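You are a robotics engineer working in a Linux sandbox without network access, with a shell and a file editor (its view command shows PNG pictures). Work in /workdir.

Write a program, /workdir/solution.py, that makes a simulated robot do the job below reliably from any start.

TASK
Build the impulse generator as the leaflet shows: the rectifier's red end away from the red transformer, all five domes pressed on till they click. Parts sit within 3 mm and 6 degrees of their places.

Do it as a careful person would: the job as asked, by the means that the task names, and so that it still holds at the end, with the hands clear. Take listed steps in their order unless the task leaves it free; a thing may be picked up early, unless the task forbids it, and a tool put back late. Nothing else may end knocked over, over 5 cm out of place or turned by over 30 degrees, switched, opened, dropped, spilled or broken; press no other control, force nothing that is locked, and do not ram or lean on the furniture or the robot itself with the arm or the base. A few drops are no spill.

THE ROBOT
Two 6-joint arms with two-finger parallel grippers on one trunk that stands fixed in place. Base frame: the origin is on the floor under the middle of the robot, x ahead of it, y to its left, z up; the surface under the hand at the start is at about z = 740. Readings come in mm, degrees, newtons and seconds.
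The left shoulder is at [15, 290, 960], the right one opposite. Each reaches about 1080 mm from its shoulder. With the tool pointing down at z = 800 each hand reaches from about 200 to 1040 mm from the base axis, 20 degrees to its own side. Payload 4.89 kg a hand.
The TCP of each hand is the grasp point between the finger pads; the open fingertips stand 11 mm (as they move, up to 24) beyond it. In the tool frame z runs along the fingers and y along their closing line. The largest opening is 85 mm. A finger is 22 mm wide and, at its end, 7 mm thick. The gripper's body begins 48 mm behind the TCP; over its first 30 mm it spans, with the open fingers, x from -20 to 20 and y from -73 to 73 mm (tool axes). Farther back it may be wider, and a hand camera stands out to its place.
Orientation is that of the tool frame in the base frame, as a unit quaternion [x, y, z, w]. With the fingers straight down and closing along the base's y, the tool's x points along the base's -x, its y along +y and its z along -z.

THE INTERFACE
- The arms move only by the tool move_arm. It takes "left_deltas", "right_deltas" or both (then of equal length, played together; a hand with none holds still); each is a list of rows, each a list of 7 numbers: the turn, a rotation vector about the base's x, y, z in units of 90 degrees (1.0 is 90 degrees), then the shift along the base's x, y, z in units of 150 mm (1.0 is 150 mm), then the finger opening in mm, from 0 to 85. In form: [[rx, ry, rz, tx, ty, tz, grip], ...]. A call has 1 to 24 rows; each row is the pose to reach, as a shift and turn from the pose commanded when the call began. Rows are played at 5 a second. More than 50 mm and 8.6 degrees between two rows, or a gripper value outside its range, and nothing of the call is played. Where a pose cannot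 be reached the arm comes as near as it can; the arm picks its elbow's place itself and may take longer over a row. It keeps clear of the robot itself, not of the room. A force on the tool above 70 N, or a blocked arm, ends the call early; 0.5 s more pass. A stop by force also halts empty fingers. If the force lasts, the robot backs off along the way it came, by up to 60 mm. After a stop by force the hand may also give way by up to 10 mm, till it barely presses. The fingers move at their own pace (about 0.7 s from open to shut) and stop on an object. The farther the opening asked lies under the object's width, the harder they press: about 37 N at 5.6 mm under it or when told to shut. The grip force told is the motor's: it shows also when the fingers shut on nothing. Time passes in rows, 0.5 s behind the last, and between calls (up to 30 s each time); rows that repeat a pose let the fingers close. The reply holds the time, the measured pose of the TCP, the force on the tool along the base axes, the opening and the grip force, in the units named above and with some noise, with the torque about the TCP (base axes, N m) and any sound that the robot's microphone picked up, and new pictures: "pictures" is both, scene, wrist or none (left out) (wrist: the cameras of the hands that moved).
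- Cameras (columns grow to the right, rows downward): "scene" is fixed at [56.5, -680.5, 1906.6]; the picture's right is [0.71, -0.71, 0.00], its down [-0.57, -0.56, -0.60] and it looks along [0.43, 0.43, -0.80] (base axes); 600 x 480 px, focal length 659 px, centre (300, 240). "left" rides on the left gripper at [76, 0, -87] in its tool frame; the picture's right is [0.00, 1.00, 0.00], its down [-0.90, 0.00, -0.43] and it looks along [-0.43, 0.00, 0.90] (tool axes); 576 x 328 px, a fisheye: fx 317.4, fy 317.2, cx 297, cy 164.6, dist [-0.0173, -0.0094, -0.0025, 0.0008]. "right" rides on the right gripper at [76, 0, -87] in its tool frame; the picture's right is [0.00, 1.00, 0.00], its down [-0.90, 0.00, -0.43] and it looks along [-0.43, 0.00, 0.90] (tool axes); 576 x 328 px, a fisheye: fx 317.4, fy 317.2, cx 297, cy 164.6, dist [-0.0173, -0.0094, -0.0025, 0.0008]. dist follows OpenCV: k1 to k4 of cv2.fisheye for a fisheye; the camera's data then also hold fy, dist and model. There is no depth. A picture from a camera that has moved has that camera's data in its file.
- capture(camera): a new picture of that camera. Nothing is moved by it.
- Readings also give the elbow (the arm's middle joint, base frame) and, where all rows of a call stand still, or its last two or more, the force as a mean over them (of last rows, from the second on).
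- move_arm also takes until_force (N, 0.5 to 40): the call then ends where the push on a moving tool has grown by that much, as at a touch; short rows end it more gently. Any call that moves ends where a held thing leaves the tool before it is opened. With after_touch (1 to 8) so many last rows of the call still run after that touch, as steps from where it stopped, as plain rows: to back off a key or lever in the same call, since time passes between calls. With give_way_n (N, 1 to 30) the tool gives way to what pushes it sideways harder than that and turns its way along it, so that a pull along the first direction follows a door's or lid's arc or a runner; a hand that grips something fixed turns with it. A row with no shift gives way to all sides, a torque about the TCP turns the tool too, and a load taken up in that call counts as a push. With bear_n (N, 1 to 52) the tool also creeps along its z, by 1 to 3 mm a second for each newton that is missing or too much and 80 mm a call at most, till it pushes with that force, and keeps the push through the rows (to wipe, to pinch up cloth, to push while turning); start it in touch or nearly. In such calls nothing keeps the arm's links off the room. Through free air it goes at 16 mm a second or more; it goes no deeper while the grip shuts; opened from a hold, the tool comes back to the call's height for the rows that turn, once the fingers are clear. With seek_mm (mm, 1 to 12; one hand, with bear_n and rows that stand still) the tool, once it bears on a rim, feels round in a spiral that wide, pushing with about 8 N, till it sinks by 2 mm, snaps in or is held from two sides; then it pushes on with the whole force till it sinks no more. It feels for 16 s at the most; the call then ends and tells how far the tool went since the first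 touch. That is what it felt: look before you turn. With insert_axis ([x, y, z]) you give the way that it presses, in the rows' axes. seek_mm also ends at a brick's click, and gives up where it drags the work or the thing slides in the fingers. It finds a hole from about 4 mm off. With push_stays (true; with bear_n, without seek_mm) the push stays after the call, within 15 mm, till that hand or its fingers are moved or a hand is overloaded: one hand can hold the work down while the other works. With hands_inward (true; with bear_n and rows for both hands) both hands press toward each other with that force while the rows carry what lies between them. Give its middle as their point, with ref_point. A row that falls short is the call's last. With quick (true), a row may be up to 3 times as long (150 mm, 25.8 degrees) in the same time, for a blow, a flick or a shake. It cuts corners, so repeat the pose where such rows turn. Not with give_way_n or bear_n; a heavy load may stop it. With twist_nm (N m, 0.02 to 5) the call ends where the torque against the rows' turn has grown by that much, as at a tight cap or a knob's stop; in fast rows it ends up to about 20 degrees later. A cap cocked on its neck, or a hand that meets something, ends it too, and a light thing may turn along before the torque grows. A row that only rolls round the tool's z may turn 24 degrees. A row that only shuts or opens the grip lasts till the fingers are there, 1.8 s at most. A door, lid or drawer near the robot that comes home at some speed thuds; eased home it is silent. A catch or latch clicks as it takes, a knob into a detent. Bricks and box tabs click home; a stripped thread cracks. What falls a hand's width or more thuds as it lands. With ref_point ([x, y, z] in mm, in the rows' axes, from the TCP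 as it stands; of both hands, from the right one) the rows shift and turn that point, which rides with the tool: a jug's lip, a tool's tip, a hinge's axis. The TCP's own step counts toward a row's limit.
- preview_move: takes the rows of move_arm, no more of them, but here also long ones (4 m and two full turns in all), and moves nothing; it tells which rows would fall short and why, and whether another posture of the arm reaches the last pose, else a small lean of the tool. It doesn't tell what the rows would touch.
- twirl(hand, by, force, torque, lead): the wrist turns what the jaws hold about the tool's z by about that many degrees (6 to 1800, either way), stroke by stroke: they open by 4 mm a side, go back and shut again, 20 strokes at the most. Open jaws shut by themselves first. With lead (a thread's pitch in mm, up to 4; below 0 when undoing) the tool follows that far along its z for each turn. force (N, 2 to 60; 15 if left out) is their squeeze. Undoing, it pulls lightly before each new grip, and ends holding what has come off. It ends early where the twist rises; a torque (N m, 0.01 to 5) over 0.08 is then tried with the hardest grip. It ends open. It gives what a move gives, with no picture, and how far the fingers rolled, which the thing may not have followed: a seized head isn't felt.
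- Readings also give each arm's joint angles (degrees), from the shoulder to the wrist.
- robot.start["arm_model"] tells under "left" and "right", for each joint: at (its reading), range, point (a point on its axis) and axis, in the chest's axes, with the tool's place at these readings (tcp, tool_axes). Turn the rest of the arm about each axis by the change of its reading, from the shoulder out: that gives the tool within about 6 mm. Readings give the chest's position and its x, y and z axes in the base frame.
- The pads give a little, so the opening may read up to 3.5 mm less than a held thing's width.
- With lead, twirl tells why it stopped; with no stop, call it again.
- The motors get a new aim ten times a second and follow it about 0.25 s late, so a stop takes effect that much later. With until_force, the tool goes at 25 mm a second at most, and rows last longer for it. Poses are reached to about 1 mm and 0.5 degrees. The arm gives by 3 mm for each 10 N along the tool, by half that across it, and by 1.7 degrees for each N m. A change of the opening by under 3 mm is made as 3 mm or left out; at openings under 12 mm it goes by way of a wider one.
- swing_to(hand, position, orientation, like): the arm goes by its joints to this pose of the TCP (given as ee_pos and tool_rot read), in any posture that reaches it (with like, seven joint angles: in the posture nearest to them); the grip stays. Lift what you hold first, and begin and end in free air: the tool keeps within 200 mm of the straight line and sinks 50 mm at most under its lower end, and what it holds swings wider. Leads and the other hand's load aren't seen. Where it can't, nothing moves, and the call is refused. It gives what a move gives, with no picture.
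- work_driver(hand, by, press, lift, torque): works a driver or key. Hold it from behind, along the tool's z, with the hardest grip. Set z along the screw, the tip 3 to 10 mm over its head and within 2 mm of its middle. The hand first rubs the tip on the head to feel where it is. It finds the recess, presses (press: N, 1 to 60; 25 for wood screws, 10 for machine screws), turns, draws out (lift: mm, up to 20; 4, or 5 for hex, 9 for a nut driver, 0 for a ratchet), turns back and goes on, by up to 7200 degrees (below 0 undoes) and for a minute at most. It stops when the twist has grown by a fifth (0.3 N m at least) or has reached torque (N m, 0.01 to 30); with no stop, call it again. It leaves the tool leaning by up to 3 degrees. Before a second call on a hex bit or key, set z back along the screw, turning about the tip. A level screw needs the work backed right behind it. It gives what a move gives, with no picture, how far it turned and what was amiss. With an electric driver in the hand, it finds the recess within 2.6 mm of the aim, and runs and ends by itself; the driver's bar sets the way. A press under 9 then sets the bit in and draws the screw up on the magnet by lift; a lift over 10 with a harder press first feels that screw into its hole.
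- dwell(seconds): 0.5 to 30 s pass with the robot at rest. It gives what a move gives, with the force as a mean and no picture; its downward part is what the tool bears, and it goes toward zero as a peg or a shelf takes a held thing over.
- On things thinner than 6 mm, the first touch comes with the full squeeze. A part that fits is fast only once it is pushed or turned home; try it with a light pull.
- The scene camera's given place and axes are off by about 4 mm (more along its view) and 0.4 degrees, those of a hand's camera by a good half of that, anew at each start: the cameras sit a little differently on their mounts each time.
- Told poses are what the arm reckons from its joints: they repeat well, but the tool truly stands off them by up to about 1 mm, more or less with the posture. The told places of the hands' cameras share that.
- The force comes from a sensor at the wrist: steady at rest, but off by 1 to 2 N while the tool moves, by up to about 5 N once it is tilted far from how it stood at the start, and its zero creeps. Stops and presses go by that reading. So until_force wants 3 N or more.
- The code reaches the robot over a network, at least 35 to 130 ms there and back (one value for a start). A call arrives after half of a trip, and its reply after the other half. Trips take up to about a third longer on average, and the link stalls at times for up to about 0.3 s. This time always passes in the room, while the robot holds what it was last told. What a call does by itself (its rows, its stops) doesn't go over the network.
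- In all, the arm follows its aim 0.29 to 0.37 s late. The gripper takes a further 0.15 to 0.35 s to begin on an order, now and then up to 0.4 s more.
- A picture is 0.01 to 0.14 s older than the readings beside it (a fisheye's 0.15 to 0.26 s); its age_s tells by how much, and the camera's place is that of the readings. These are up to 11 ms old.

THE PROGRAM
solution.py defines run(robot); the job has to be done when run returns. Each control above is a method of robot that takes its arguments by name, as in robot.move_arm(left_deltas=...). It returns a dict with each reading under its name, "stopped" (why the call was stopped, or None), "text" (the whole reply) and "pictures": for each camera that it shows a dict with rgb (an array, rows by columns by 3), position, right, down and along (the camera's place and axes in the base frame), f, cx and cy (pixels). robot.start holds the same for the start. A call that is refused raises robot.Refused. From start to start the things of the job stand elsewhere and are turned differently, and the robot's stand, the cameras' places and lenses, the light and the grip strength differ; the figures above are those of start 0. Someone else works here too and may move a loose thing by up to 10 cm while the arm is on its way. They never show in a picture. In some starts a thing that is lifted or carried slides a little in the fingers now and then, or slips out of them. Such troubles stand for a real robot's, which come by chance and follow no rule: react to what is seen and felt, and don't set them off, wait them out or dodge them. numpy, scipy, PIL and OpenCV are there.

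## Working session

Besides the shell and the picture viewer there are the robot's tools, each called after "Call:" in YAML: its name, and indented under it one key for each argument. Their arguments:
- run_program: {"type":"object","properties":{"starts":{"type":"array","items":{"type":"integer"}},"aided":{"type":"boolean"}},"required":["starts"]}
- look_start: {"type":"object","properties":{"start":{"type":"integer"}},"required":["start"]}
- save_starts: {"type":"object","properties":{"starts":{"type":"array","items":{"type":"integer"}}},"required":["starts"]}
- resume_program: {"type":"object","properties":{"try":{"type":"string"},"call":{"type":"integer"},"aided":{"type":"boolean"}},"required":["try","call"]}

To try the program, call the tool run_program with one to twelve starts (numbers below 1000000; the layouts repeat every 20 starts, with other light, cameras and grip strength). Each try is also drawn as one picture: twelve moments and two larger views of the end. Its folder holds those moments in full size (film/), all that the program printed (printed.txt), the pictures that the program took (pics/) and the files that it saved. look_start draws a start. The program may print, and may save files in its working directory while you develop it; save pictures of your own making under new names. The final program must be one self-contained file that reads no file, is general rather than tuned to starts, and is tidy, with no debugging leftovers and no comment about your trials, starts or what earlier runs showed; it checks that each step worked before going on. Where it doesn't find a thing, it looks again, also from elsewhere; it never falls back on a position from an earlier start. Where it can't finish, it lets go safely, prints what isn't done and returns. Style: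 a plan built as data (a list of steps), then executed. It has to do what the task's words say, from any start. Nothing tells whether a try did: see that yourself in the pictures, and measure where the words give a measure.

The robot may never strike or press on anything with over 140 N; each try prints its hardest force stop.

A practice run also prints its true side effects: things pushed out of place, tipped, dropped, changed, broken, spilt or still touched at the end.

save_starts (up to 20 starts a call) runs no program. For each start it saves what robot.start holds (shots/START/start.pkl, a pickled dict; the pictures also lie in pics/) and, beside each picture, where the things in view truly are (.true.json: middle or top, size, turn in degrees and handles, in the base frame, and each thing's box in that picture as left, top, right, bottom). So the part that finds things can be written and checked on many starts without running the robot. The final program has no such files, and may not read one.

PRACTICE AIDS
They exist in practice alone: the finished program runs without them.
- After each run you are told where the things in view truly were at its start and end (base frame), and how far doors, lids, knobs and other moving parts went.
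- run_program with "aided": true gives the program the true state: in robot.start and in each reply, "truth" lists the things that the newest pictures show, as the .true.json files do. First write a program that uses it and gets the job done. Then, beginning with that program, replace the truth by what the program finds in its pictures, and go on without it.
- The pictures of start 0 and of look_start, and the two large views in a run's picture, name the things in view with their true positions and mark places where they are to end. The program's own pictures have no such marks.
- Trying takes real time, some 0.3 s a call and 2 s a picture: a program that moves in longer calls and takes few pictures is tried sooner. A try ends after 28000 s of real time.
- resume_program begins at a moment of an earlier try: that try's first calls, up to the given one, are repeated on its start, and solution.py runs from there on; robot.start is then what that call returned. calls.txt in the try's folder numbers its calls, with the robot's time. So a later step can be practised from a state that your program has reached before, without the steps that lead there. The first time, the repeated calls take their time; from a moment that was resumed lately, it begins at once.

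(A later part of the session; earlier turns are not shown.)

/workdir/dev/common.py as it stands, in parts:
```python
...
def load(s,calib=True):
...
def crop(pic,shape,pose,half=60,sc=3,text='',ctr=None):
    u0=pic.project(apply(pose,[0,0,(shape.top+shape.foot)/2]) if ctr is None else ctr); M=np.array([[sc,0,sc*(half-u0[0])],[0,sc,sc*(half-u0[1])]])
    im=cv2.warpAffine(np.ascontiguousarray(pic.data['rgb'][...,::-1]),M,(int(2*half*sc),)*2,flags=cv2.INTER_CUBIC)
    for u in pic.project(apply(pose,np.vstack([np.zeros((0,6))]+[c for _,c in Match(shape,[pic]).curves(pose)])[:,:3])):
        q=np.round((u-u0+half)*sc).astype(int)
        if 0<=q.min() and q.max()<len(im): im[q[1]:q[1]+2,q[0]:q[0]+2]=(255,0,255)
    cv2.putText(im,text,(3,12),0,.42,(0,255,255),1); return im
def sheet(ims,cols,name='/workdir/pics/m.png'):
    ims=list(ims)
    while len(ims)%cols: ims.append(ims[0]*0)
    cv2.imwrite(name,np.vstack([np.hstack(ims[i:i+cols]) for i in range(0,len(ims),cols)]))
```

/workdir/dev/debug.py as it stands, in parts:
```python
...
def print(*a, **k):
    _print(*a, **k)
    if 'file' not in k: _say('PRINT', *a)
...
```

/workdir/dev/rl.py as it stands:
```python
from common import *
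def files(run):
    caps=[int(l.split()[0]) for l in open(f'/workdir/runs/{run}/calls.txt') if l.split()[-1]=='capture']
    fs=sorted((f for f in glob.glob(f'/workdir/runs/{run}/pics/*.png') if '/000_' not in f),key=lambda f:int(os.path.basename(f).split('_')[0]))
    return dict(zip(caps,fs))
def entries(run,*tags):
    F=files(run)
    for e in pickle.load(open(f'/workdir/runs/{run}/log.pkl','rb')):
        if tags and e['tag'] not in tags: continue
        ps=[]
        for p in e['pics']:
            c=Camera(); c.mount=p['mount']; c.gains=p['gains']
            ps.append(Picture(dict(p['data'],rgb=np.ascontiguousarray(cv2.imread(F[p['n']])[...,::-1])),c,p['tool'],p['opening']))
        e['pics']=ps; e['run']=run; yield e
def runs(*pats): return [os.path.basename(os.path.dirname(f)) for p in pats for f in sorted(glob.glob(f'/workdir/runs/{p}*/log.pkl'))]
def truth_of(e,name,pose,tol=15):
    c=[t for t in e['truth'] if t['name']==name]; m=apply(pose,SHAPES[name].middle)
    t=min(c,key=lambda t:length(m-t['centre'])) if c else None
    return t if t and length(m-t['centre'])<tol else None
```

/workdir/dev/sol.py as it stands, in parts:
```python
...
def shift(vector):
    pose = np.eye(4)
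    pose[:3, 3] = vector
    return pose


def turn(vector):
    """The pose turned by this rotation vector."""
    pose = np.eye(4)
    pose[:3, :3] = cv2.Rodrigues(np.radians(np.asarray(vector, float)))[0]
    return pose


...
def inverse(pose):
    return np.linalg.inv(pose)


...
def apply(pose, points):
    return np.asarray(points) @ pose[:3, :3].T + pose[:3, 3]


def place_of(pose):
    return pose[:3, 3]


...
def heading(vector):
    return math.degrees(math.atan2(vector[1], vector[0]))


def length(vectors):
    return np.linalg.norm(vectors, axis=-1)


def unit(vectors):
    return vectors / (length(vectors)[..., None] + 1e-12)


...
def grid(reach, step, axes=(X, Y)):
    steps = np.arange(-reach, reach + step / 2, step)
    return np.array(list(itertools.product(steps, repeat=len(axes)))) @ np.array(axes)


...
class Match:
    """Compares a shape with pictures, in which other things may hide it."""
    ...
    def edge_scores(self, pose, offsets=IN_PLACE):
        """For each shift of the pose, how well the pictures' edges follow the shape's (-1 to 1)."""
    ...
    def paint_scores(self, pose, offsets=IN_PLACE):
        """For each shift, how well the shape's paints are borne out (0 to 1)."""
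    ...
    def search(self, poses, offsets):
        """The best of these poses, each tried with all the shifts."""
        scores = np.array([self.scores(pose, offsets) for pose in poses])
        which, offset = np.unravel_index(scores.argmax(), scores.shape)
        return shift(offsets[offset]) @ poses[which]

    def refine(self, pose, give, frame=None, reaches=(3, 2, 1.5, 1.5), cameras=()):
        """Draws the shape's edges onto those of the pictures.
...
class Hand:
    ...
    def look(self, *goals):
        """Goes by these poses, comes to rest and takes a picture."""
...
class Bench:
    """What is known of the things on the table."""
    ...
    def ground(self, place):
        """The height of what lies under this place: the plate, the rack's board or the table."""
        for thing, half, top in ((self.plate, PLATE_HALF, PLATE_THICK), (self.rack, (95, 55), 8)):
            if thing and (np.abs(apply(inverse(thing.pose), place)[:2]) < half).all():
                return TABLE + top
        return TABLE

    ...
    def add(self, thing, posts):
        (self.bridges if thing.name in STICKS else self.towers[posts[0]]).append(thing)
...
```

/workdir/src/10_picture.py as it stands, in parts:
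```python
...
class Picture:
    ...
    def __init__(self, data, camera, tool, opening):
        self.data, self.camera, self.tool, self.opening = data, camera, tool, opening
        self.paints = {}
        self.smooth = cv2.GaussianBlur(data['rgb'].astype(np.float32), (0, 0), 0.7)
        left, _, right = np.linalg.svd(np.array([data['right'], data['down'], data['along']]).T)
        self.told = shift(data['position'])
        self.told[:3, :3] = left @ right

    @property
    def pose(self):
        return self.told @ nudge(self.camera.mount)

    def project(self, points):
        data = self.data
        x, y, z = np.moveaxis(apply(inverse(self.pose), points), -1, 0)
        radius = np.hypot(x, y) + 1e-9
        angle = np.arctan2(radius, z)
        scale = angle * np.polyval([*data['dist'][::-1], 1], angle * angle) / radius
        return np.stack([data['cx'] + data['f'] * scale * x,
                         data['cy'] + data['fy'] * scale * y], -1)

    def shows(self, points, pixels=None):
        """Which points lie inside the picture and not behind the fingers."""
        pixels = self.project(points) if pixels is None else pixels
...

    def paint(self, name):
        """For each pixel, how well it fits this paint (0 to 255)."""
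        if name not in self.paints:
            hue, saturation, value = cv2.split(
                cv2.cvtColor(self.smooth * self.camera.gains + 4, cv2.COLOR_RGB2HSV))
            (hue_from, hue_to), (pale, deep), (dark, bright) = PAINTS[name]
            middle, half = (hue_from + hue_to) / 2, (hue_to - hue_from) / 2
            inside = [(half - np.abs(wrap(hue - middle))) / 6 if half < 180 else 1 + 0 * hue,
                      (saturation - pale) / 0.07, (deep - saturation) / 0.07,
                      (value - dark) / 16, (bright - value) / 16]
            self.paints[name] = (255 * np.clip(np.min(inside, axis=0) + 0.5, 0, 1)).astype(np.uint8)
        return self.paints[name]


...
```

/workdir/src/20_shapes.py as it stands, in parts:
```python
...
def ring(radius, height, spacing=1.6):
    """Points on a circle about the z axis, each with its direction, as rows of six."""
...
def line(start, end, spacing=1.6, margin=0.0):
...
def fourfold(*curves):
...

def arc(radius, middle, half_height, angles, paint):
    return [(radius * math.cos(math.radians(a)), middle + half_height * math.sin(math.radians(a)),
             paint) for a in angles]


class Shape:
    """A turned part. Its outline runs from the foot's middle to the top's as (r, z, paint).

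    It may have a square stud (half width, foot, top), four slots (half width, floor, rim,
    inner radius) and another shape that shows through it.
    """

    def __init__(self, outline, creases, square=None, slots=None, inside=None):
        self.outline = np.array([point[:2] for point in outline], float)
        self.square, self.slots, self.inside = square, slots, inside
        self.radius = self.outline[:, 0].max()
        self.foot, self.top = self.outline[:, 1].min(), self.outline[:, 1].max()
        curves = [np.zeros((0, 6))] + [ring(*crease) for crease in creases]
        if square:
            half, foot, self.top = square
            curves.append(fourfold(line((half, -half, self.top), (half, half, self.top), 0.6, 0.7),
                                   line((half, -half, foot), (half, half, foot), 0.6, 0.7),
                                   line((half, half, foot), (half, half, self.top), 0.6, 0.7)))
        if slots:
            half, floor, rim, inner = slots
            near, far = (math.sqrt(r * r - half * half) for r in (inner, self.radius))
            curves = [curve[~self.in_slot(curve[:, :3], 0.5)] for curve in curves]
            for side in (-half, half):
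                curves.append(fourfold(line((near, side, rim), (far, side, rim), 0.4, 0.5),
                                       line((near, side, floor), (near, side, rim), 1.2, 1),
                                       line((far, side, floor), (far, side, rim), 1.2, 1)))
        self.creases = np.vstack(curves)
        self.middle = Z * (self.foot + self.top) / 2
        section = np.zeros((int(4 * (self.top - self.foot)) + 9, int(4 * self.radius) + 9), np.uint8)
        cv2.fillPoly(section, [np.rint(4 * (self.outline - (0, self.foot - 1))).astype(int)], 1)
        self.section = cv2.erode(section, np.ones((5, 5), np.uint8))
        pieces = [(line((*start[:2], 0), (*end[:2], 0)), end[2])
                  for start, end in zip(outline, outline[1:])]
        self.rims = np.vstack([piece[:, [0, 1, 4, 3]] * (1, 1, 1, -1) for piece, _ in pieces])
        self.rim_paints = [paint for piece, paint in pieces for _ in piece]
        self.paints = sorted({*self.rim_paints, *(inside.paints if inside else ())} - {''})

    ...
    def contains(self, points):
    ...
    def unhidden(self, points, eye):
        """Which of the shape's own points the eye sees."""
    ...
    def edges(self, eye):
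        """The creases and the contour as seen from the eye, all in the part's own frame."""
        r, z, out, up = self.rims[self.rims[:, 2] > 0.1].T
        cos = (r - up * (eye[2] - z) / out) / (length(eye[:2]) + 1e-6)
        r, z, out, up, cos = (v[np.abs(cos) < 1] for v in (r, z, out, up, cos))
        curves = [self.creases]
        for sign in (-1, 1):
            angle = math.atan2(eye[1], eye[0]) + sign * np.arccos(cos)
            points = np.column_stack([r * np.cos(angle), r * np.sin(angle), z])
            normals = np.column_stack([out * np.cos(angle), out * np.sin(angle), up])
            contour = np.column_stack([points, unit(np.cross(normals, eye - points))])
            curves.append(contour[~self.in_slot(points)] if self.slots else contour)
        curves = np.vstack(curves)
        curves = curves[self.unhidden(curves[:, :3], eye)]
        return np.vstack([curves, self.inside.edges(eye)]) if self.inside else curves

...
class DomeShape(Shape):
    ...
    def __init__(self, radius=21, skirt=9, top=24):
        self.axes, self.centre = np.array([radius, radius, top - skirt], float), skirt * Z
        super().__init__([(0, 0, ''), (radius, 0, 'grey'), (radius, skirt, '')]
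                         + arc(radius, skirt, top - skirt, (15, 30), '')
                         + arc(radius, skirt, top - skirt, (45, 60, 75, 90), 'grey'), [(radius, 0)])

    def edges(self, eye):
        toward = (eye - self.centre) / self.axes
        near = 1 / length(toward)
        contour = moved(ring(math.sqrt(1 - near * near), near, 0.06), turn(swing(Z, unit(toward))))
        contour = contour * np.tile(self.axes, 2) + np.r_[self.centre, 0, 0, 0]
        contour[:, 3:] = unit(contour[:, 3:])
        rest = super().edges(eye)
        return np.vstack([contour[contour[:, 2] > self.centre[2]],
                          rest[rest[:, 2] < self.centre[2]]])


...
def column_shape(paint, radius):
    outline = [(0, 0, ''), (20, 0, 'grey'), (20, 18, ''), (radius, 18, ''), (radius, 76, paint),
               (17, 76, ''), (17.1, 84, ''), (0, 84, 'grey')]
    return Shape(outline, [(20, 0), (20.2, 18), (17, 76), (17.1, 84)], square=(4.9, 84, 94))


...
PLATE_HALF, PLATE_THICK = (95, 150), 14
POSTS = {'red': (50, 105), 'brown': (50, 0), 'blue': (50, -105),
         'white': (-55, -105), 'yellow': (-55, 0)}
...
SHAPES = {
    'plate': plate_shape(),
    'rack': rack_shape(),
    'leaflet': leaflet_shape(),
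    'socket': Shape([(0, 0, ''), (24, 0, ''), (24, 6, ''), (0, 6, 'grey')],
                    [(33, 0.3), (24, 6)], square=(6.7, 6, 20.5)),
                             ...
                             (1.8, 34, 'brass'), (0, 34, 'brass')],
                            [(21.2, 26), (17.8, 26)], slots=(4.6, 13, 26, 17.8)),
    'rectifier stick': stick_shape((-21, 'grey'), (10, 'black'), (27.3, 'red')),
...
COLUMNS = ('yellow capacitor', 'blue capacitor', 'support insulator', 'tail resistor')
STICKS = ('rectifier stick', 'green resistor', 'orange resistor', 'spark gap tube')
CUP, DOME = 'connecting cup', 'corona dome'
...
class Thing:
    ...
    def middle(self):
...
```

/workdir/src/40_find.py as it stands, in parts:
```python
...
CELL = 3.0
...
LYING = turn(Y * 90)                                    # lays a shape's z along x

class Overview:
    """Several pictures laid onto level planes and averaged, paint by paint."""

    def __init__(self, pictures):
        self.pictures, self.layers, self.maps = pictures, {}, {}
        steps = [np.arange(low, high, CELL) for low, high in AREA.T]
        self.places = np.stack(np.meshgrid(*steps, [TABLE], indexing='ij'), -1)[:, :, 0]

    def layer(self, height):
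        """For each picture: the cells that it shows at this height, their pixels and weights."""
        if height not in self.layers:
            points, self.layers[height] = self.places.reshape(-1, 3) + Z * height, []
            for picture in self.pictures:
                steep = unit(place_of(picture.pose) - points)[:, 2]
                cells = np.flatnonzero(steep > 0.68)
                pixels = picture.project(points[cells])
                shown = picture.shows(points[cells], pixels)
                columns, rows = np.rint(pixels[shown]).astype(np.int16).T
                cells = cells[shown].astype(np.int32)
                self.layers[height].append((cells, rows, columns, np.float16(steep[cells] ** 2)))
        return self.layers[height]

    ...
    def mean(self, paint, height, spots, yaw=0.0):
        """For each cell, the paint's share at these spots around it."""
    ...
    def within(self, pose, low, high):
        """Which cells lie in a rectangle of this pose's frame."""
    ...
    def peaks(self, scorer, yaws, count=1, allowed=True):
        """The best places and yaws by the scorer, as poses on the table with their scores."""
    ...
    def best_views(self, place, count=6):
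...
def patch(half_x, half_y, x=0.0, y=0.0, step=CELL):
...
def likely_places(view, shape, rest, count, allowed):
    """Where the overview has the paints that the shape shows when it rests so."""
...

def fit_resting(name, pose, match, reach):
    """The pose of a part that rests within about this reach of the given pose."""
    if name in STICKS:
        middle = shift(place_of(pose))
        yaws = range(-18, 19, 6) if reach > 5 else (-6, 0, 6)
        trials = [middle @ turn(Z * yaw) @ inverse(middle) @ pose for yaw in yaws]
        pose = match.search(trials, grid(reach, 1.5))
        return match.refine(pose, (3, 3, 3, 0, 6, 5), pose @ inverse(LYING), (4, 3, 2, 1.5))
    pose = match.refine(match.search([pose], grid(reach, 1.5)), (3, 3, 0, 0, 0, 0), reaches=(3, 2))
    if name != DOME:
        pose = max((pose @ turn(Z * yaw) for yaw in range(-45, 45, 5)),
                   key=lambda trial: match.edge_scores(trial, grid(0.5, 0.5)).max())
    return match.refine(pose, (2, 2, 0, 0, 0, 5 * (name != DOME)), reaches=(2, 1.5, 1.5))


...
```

View /workdir/runs/011_start46/film.png

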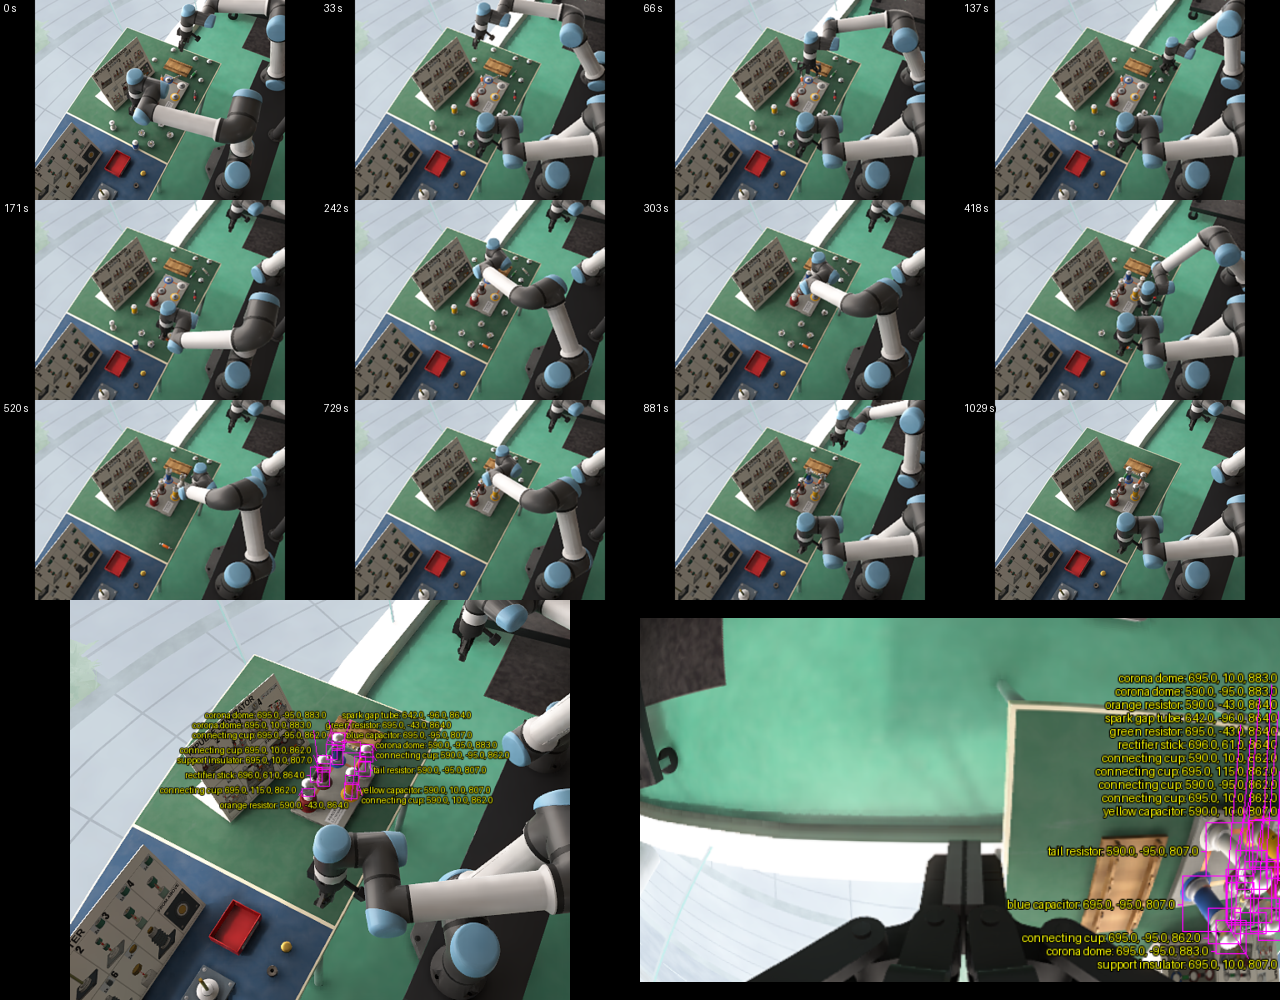

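```bash
cd /workdir && cp -r src dev/src_011 && cat dev/t_find.py && python - <<'E'
def sub(f,a,b):
    s=open(f).read(); assert s.count(a)==1,(f,a,s.count(a)); open(f,'w').write(s.replace(a,b))
f='src/10_picture.py'
sub(f,'''    def paint(self, name):
        """For each pixel, how well it fits this paint (0 to 255)."""
        if name not in self.paints:
''','''    def covered(self, things):
        """Which pixels these things take up."""
        mask = np.zeros(self.smooth.shape[:2], np.uint8)
        for thing in things:
            cv2.fillConvexPoly(mask, cv2.convexHull(np.int32(self.project(thing.hull))), 1)
        return mask > 0

    def paint(self, name):
        """For each pixel, how well it fits this paint (0 to 255); 'edges' counts as one."""
        if name == 'edges':
            return (255 * length(self.grain)).astype(np.uint8)
        if name not in self.paints:
''')
f='src/20_shapes.py'
sub(f,'''    It may have a square stud (half width, foot, top), four slots (half width, floor, rim,
    inner radius) and another shape that shows through it.
    """

    def __init__(self, outline, creases, square=None, slots=None, inside=None):
''','''    It may have a square stud (half width, foot, top), four slots (half width, floor, rim,
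    inner radius), another shape that shows through it, and curves on its sole.
    """

    def __init__(self, outline, creases, square=None, slots=None, inside=None, sole=()):
''')
sub(f,"self.square, self.slots, self.inside = square, slots, inside","self.square, self.slots, self.inside, self.sole = square, slots, inside, sole")
sub(f,"        curves = [self.creases]\n","        curves = [self.creases, *(self.sole if unit(eye)[2] < 0.3 else ())]\n")
sub(f,'''def arc(radius''','''def square_hole(half):
    return fourfold(line((half, -half, 0), (half, half, 0), 1.0, 0.7))


def arc(radius''')
sub(f,"""+ arc(radius, skirt, top - skirt, (45, 60, 75, 90), 'grey'), [(radius, 0)])""","""+ arc(radius, skirt, top - skirt, (45, 60, 75, 90), 'grey'),
                         [(radius, 0)], sole=[ring(3.6, 0, 0.8)])""")
sub(f,"""        return np.vstack([contour[contour[:, 2] > self.centre[2]],
""","""        contour = contour[contour[:, 2] > self.centre[2]]
        return np.vstack([contour[self.unhidden(contour[:, :3], eye)],
""")
sub(f,"""(17.1, 84)], square=(4.9, 84, 94))""","""(17.1, 84)], square=(4.9, 84, 94),
                 sole=[square_hole(7.5)])""")
sub(f,"""slots=(4.6, 13, 26, 17.8)),""","""slots=(4.6, 13, 26, 17.8),
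                            sole=[ring(21, 0), square_hole(5.7)]),""")
sub(f,'''    @property
    def hull(self):
        return apply(self.pose, self.shape.hull)
''','''    @property
    def hull(self):
        return apply(self.pose, self.shape.hull)

    @property
    def fallen(self):
        return self.name not in STICKS and self.pose[2, 2] < 0.9999
''')
f='src/40_find.py'
sub(f,'''    """Several pictures laid onto level planes and averaged, paint by paint."""

    def __init__(self, pictures):
        self.pictures, self.layers, self.maps = pictures, {}, {}
''','''    """Several pictures, without the known things, laid onto level planes and averaged."""

    def __init__(self, pictures, known=()):
        self.pictures, self.layers, self.maps = pictures, {}, {}
        self.covers = [picture.covered(known) for picture in pictures]
''')
sub(f,"""            for picture in self.pictures:
                steep = unit""","""            for picture, cover in zip(self.pictures, self.covers):
                steep = unit""")
sub(f,"""                columns, rows = np.rint(pixels[shown]).astype(np.int16).T
""","""                shown[shown] = ~cover[tuple(pixels[shown].astype(int).T[::-1])]
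                columns, rows = np.rint(pixels[shown]).astype(np.int16).T
""")
s=open(f).read()
s=s[:s.index('def fit_resting')]+'''def grounded(shape, attitude, place):
    """The pose in this attitude with the shape's middle over the place and its lowest point on it."""
    lowest = apply(attitude, shape.hull)[:, 2].min()
    return shift(place - np.r_[apply(attitude, shape.middle)[:2], lowest]) @ attitude


def fit_resting(name, pose, match, reach):
    """The pose of a part that rests within about this reach of the given pose."""
    thing = Thing(name, pose)
    tilt = 10 * thing.fallen
    yaws = [0] if not (name in STICKS or tilt) else range(-18, 19, 6) if reach > 5 else (-6, 0, 6)
    pivot = shift(thing.middle)
    pose = match.search([pivot @ turn(Z * yaw) @ inverse(pivot) @ pose for yaw in yaws],
                        grid(reach, 1.5))
    if name in STICKS:
        return match.refine(pose, (3, 3, 3, 0, 6, 5), pose @ inverse(LYING), (4, 3, 2, 1.5))
    pivot, depth = shift(match.shape.middle), 3 * thing.fallen
    pose = match.refine(pose, (3, 3, depth or 0, tilt, tilt, 0), pose @ pivot,
                        (5, 4, 3, 2) if tilt else (3, 2))
    if name != DOME:
        pose = max((pose @ turn(Z * yaw) for yaw in range(-45, 45, 5)),
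                   key=lambda trial: match.edge_scores(trial, grid(0.5, 0.5)).max())
    return match.refine(pose, (2, 2, depth, tilt, tilt, 5 * (name != DOME)), pose @ pivot,
                        (2, 1.5, 1.5))


def settled(name, pose, match, ground):
    """The part's pose, set level on the ground if it is nearly so."""
    if name in STICKS and abs(pose[2, 3] - ground - 9) < 2.5 and abs(pose[2, 2]) < 0.085:
        flat = shift((*place_of(pose)[:2], ground + 9)) @ turn(Z * heading(pose[:3, 2]))
        return match.refine(flat @ LYING, (2, 2, 0, 0, 0, 3), flat, (2, 1.5))
    if Thing(name, pose).fallen and abs(pose[2, 3] - ground) < 3 and pose[2, 2] > 0.99:
        return fit_resting(name, shift((*place_of(pose)[:2], ground)), match, 1.5)
    return pose


def overlap(first, second):
    """Whether two parts would have to stand in each other."""
    return any(a.shape.contains(apply(inverse(a.pose), b.hull)).mean() > 0.06
               for a, b in ((first, second), (second, first)))


class Search:
    """Finds the loose parts in some pictures.

    The plainer a part looks, the later it is sought, so that it isn't taken for another.
    """

    def __init__(self, pictures, bench):
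        self.bench, self.found, self.trials = bench, [], []
        self.view = view = Overview(pictures, [t for t in bench.built if t.name != 'socket'])
        self.free = (view.within(np.eye(4), bench.table[0] - 25, bench.table[1] + 25)
                     & ~view.within(bench.leaflet.pose, (-10, -215), (290, 215)))
        self.low = ~view.within(bench.plate.pose, (-105, -160), (105, 160))
        self.raised = view.within(bench.plate.pose, (-115, -170), (115, 170))
        if bench.rack:
            self.raised |= view.within(bench.rack.pose, (-105, -65), (105, 65))
        for name in (*COLUMNS, CUP, *STICKS, DOME):
            if name in STICKS:
                self.try_resting(name, shift(Z * 10) @ LYING, self.low)
                self.try_resting(name, shift(Z * 23) @ LYING, self.raised)
            else:
                self.try_resting(name, np.eye(4), self.low)
            self.accept(SURE)

    @property
    def missing(self):
        return self.bench.wanted - Counter(thing.name for thing in self.found)

    def match(self, name, place):
        return Match(SHAPES[name], self.view.best_views(place), self.bench.built + self.found)

    def try_pose(self, name, pose):
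        match = self.match(name, Thing(name, pose).middle)
        if match.paint_scores(pose)[0] > 0.2:
            pose = fit_resting(name, pose, match, 3)
            if name not in STICKS:
                pose = settled(name, pose, match, self.bench.ground(place_of(pose)))
            self.trials.append((match.likeness(pose), Thing(name, pose)))

    def try_resting(self, name, rest, cells):
        shape, count = SHAPES[name], self.missing[name]
        if count:
            count += 6 if shape.inside else 3
            for pose in likely_places(self.view, shape, rest, count, cells & self.free):
                self.try_pose(name, pose)

    def try_fallen(self):
        """Seeks what is still missing in any attitude, on the plate and the rack too."""
        for name in set(self.missing) & set(COLUMNS):
            lying = grounded(SHAPES[name], turn(Y * 92), np.zeros(3))
            self.try_resting(name, lying, self.low)
            for rest in (lying, np.eye(4)):
                self.try_resting(name, shift(Z * PLATE_THICK) @ rest, self.raised)
        for name in set(self.missing) & {CUP, DOME}:
            for place in self.lumps(self.missing.total() + 2):
                match = self.match(name, place + Z * 15)
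                poses = [grounded(match.shape, attitude, place) for attitude in ATTITUDES]
                scores = [match.scores(pose, grid(8, 2)).max() for pose in poses]
                for index in np.argsort(scores)[-4:]:
                    self.try_pose(name, match.search([poses[index]], grid(8, 2)))

    def lumps(self, count):
        """Places on the ground where something of a cup's size may lie."""
        view, disc = self.view, patch(21, 21)
        disc, halo = disc[length(disc) < 21], ring(31, 0, CELL)[:, :3]
        places = [place_of(pose) for pose in
                  likely_places(view, SHAPES[DOME], np.eye(4), count, self.low & self.free)]
        busy = view.mean('edges', 32, disc) - 0.5 * view.mean('edges', 32, halo)
        places += [place_of(pose) for pose, _ in
                   view.peaks(lambda _: busy, [0], count + 3, ~self.low & self.free)]
        return [np.r_[place[:2], self.bench.ground(place)] for place in places]

    def accept(self, least):
        """Takes the best trials whose likeness reaches the least for their kind."""
        for likeness, thing in sorted(self.trials, key=lambda trial: -trial[0]):
            if (self.missing[thing.name] and likeness > least[thing.name]
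                    and not any(overlap(thing, other) for other in self.found + self.bench.built)):
                self.found.append(thing)
                gaps = length((self.view.places - thing.middle)[..., :2])
                self.free &= gaps > thing.shape.radius + 8

    def doubts(self):
        """The places that call for a closer look."""
        places = []
        for likeness, thing in sorted(self.trials, key=lambda trial: -trial[0]):
            if (self.missing[thing.name] and likeness > 0.22
                    and all(length(thing.middle - place) > 40 for place in places)
                    and not any(overlap(thing, other) for other in self.found + self.bench.built)):
                places.append(thing.middle)
        return places
'''
s=s.replace("""

class Overview:""","""SURE = {**dict.fromkeys(COLUMNS + STICKS, 0.45), CUP: 0.5, DOME: 0.62}    # likenesses
LIKELY = {**dict.fromkeys(COLUMNS + STICKS, 0.33), CUP: 0.38, DOME: 0.45}
ATTITUDES = [turn(Z * 360 * k / count) @ turn(Y * 22.5 * step)
             for step, count in enumerate((1, 6, 11, 15, 16, 15, 11, 6, 1)) for k in range(count)]


class Overview:""",1)
open(f,'w').write(s)
E
cat > dev/t_fall.py <<'E'
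from rl import *
def bench_of(run,e):
    st=[x for x in pickle.load(open(f'/workdir/runs/{run}/log.pkl','rb')) if x['tag']=='stock'][0]; F=st['fixed']
    b=Bench(Thing('plate',F['plate']),st['table'],Thing('leaflet',F['leaflet']),None if F['rack'] is None else Thing('rack',F['rack']))
    for n,p in e['built']:
        if n in('socket','transformer'): continue
        b.add(Thing(n,p),(min(POSTS,key=lambda c:length((place_of(b.towers[c][0].pose)-place_of(p))[:2])),))
    return b
def tilt(p): return math.degrees(math.acos(np.clip(p[2,2],-1,1)))
if __name__=='__main__':
  for a in sys.argv[1:]:
    r,k=a.split(':'); e=list(entries(r,'stock','after'))[int(k)]; b=bench_of(r,e)
    if r=='009_start1': b.towers['red'].pop()
    t0=time.process_time(); s=Search(e['pics'],b); t1=time.process_time(); n=len(s.found); print('==',a,'sure',n,'missing',dict(s.missing))
    print('  lumps',[p.round().tolist() for p in s.lumps(s.missing.total()+2)])
    s.try_fallen(); s.accept(LIKELY); print('  cpu %.0f %.0f'%(t1-t0,time.process_time()-t1),'missing',dict(s.missing)); L={id(t):l for l,t in s.trials}; ims=[]
    for i,t in enumerate(s.found):
        if i>=n or t.name==DOME:
            tr=truth_of(e,t.name,t.pose); print('  ','late' if i>=n else 'sure',t.name[:8],t.middle.round(),'tilt %.0f like %.2f'%(tilt(t.pose),L[id(t)]),tr and ((t.middle-tr['centre']).round(1),tr['tilt']))
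        if i>=n: ims.append(cv2.resize(crop(s.view.best_views(t.middle)[0],t.shape,t.pose,60 if t.name in COLUMNS+STICKS else 40,3,f'{r[-4:]} {t.name[:6]} {L[id(t)]:.2f}'),(240,240)))
    pickle.dump(ims,open(f'/tmp/fall_{a}.pkl','wb'))
E
cd dev; python -c "import common"; (python t_fall.py 011_start1002:1 011_start1006:1 010_start31:2 > /tmp/a.txt 2>&1 & python t_fall.py 011_start1009:1 011_start1010:1 009_start1:-1 > /tmp/b.txt 2>&1; wait); cat /tmp/a.txt /tmp/b.txt
```

```text
from common import *
for s in map(int,sys.argv[1].split(',')):
    d=load(s); t0=time.process_time(); v=Overview(d['survey']+[e['pic'] for e in d['log'] if e['tag']=='calib']); P=find_plate(v); P.pose=d['plate']
    B=Bench(P,find_table(v,P),find_leaflet(v),find_rack(v)); t1=time.process_time()
    F,D=find_parts(v,B.wanted,B); t2=time.process_time(); B.loose=F
    print(s,(B.table-place_of(P.pose)[:2]).round().tolist(),'leaf',place_of(B.leaflet.pose).round(),len(F),'doubts',len(D),f'{t1-t0:.0f}s {t2-t1:.0f}s',flush=True)
    for t in d['truth']:
        c=[f for f in F if f.name==t['name']]; e=min([length(f.middle-t['centre']) for f in c]+[999])
        if e>2.5: print('   MISS',t['name'],t['centre'],round(e,1),[x.round() for x in D])
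    pickle.dump(B,open(f'dev/found{s}.pkl','wb'))
== 011_start1002:1 sure 16 missing {'support insulator': 1, 'tail resistor': 1}
  lumps [[1089.0, -535.0, 740.0], [1074.0, 59.0, 740.0], [1092.0, -124.0, 740.0], [1089.0, 11.0, 740.0], [546.0, -10.0, 754.0], [540.0, 14.0, 754.0], [552.0, -91.0, 754.0], [654.0, -91.0, 754.0], [552.0, -193.0, 754.0], [651.0, -190.0, 754.0], [492.0, -127.0, 740.0]]
  cpu 27 17 missing {'support insulator': 1}
   sure corona d [ 786. -423.  752.] tilt 0 like 0.78 (array([-1. , -0.6,  0. ]), 0)
   sure corona d [ 480. -418.  752.] tilt 0 like 0.78 (array([-1. ,  0.1,  0. ]), 0)
   sure corona d [ 875. -417.  752.] tilt 0 like 0.75 (array([ 0. , -0.2,  0. ]), 0)
   sure corona d [ 495. -457.  752.] tilt 0 like 0.74 (array([-0.6, -0.5,  0. ]), 0)
   sure corona d [ 655. -345.  752.] tilt 0 like 0.66 (array([ 3.4,  0.6, -8. ]), 0)
   late tail res [514.  18. 764.] tilt 81 like 0.39 None
== 011_start1006:1 sure 13 missing {'blue capacitor': 1, 'tail resistor': 1, 'corona dome': 3}
  lumps [[522.0, -220.0, 740.0], [753.0, 203.0, 740.0], [741.0, 314.0, 740.0], [708.0, 356.0, 740.0], [720.0, -154.0, 740.0], [723.0, 335.0, 740.0], [627.0, 275.0, 740.0], [720.0, -151.0, 740.0], [612.0, -40.0, 754.0], [597.0, 77.0, 754.0], [735.0, -88.0, 754.0], [549.0, -115.0, 740.0], [549.0, 5.0, 740.0], [708.0, 14.0, 754.0], [720.0, -58.0, 754.0], [696.0, -34.0, 754.0], [600.0, -91.0, 754.0]]
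  cpu 27 78 missing {}
   sure corona d [ 503. -397.  752.] tilt 0 like 0.77 (array([-2.2, -1.8,  0. ]), 0)
   sure corona d [ 792. -375.  752.] tilt 0 like 0.73 (array([-0.5, -1.7,  0. ]), 0)
   late corona d [ 518. -222.  765.] tilt 31 like 0.85 (array([-3.5, -2.1, 13. ]), 180)
   late corona d [ 719. -157.  755.] tilt 139 like 0.78 None
   late corona d [ 503. -397.  752.] tilt 0 like 0.77 (array([-2.2, -1.8,  0. ]), 0)
   late tail res [724. 339. 760.] tilt 94 like 0.65 (array([-1. , -1.3,  1.2]), 93)
   late blue cap [607. 242. 759.] tilt 82 like 0.48 (array([0.9, 1.9, 0. ]), 92)
== 010_start31:2 sure 14 missing {'tail resistor': 1, 'spark gap tube': 1}
  lumps [[645.0, 410.0, 740.0], [1041.0, -178.0, 740.0], [1047.0, -391.0, 740.0], [1038.0, 275.0, 740.0], [597.0, 146.0, 754.0], [600.0, 59.0, 754.0], [597.0, 170.0, 754.0], [720.0, -79.0, 754.0], [588.0, 125.0, 754.0], [735.0, -43.0, 754.0], [744.0, -82.0, 740.0]]
  cpu 19 8 missing {}
   sure corona d [ 751. -300.  752.] tilt 0 like 0.78 (array([-0.2, -1.5,  0. ]), 0)
   sure corona d [ 477. -231.  752.] tilt 0 like 0.76 (array([-0.9, -0.1,  0. ]), 0)
   sure corona d [ 516. -132.  752.] tilt 0 like 0.76 None
   sure corona d [463.  32. 752.] tilt 0 like 0.74 (array([-0.5, -0.5,  0. ]), 0)
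   sure corona d [ 829. -304.  752.] tilt 0 like 0.71 (array([-0.7, -0.6,  0. ]), 0)
   late spark ga [754. -84. 755.] tilt 100 like 0.42 (array([-0.9, -0.4, -2.9]), 28)
   late tail res [ 870. -394.  787.] tilt 0 like 0.36 None
== 011_start1009:1 sure 14 missing {'yellow capacitor': 1, 'tail resistor': 1, 'spark gap tube': 1, 'corona dome': 1}
  lumps [[690.0, -397.0, 748.0], [675.0, 269.0, 740.0], [621.0, 254.0, 740.0], [1089.0, -583.0, 740.0], [549.0, -301.0, 740.0], [654.0, 260.0, 740.0], [594.0, -34.0, 754.0], [702.0, -139.0, 754.0], [591.0, -58.0, 754.0], [600.0, -145.0, 754.0], [651.0, -214.0, 754.0], [702.0, -241.0, 754.0], [543.0, -289.0, 740.0], [687.0, -157.0, 754.0], [639.0, -85.0, 754.0]]
  cpu 25 65 missing {'spark gap tube': 1}
   sure corona d [ 474. -175.  752.] tilt 0 like 0.79 None
   sure corona d [ 862. -378.  752.] tilt 0 like 0.77 (array([-0.5,  0.3,  0. ]), 0)
   sure corona d [ 946. -492.  752.] tilt 0 like 0.73 (array([1. , 0.4, 0. ]), 0)
   sure corona d [627. 105. 752.] tilt 0 like 0.64 None
   late corona d [ 685. -396.  774.] tilt 36 like 0.94 (array([-2.9, -2.2, 12.3]), 166)
   late tail res [646. 259. 760.] tilt 96 like 0.47 (array([-6.5, -1.8,  1.7]), 92)
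   late yellow c [502. 259. 787.] tilt 0 like 0.41 None
== 011_start1010:1 sure 13 missing {'support insulator': 1, 'tail resistor': 1, 'spark gap tube': 1, 'corona dome': 2}
  lumps [[696.0, 104.0, 740.0], [510.0, 293.0, 740.0], [1089.0, 308.0, 740.0], [1089.0, -442.0, 740.0], [1092.0, 248.0, 740.0], [1089.0, 284.0, 740.0], [1083.0, 353.0, 740.0], [507.0, 125.0, 754.0], [498.0, 74.0, 754.0], [501.0, 11.0, 754.0], [588.0, -40.0, 754.0], [603.0, -103.0, 754.0], [594.0, 20.0, 754.0], [576.0, 5.0, 754.0], [633.0, -28.0, 754.0], [468.0, -31.0, 754.0], [558.0, -10.0, 754.0]]
  cpu 28 72 missing {}
   sure corona d [ 556. -173.  752.] tilt 0 like 0.81 (array([-1.2, -1.3,  0. ]), 0)
   sure corona d [ 533. -403.  752.] tilt 0 like 0.77 None
   sure corona d [ 755. -356.  752.] tilt 0 like 0.75 (array([-1.4, -2.3,  0. ]), 0)
   late corona d [564. -10. 787.] tilt 38 like 0.91 None
   late corona d [ 556. -173.  752.] tilt 0 like 0.81 (array([-1.2, -1.3,  0. ]), 0)
   late tail res [468. 113. 760.] tilt 90 like 0.47 None
   late spark ga [616. -32. 763.] tilt 89 like 0.43 (array([ 0.5, -0. ,  0.4]), 22)
   late support  [731.  97. 755.] tilt 87 like 0.38 (array([-1.8, -2. , -3.6]), 91)
== 009_start1:-1 sure 4 missing {'corona dome': 1}
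  lumps [[987.0, -574.0, 740.0], [810.0, -577.0, 740.0], [843.0, -577.0, 740.0], [663.0, -43.0, 754.0], [642.0, -70.0, 754.0], [642.0, -16.0, 754.0], [600.0, -244.0, 754.0], [600.0, -136.0, 754.0], [606.0, -268.0, 754.0]]
  cpu 1 24 missing {}
   sure corona d [ 892. -418.  752.] tilt 0 like 0.78 (array([0.1, 0.6, 0. ]), 0)
   sure corona d [ 547. -259.  752.] tilt 0 like 0.77 None
   sure corona d [ 830. -255.  752.] tilt 0 like 0.75 (array([-1. ,  0.2,  0. ]), 0)
   sure corona d [ 881. -486.  752.] tilt 0 like 0.72 (array([-1.2,  0. ,  0. ]), 0)
   late corona d [ 892. -418.  752.] tilt 0 like 0.78 (array([0.1, 0.6, 0. ]), 0)
```

```bash
cd /workdir/dev && cat > fs.py <<'E'
from common import *
sheet(sum((pickle.load(open(f,'rb')) for f in sorted(glob.glob('/tmp/fall_*.pkl'))),[]),6)
E
python fs.py; python - <<'E'
import pickle
for e in pickle.load(open('/workdir/runs/010_start31/log.pkl','rb')):
    if e['tag']=='stock': print(e['call'],len(e['pics']),[(t['centre'],t['tilt']) for t in e['truth'] if t['name']=='tail resistor'])
E
```

```text
41 18 [([646.0, 319.0, 787.0], 0)]
76 12 [([646.0, 319.0, 787.0], 0)]
167 12 [([529.0, 157.0, 759.0], 93)]
206 12 [([529.0, 157.0, 759.0], 93)]
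287 12 [([529.0, 157.0, 759.0], 93)]
323 12 [([529.0, 157.0, 759.0], 93)]
386 12 [([529.0, 157.0, 759.0], 93)]
```

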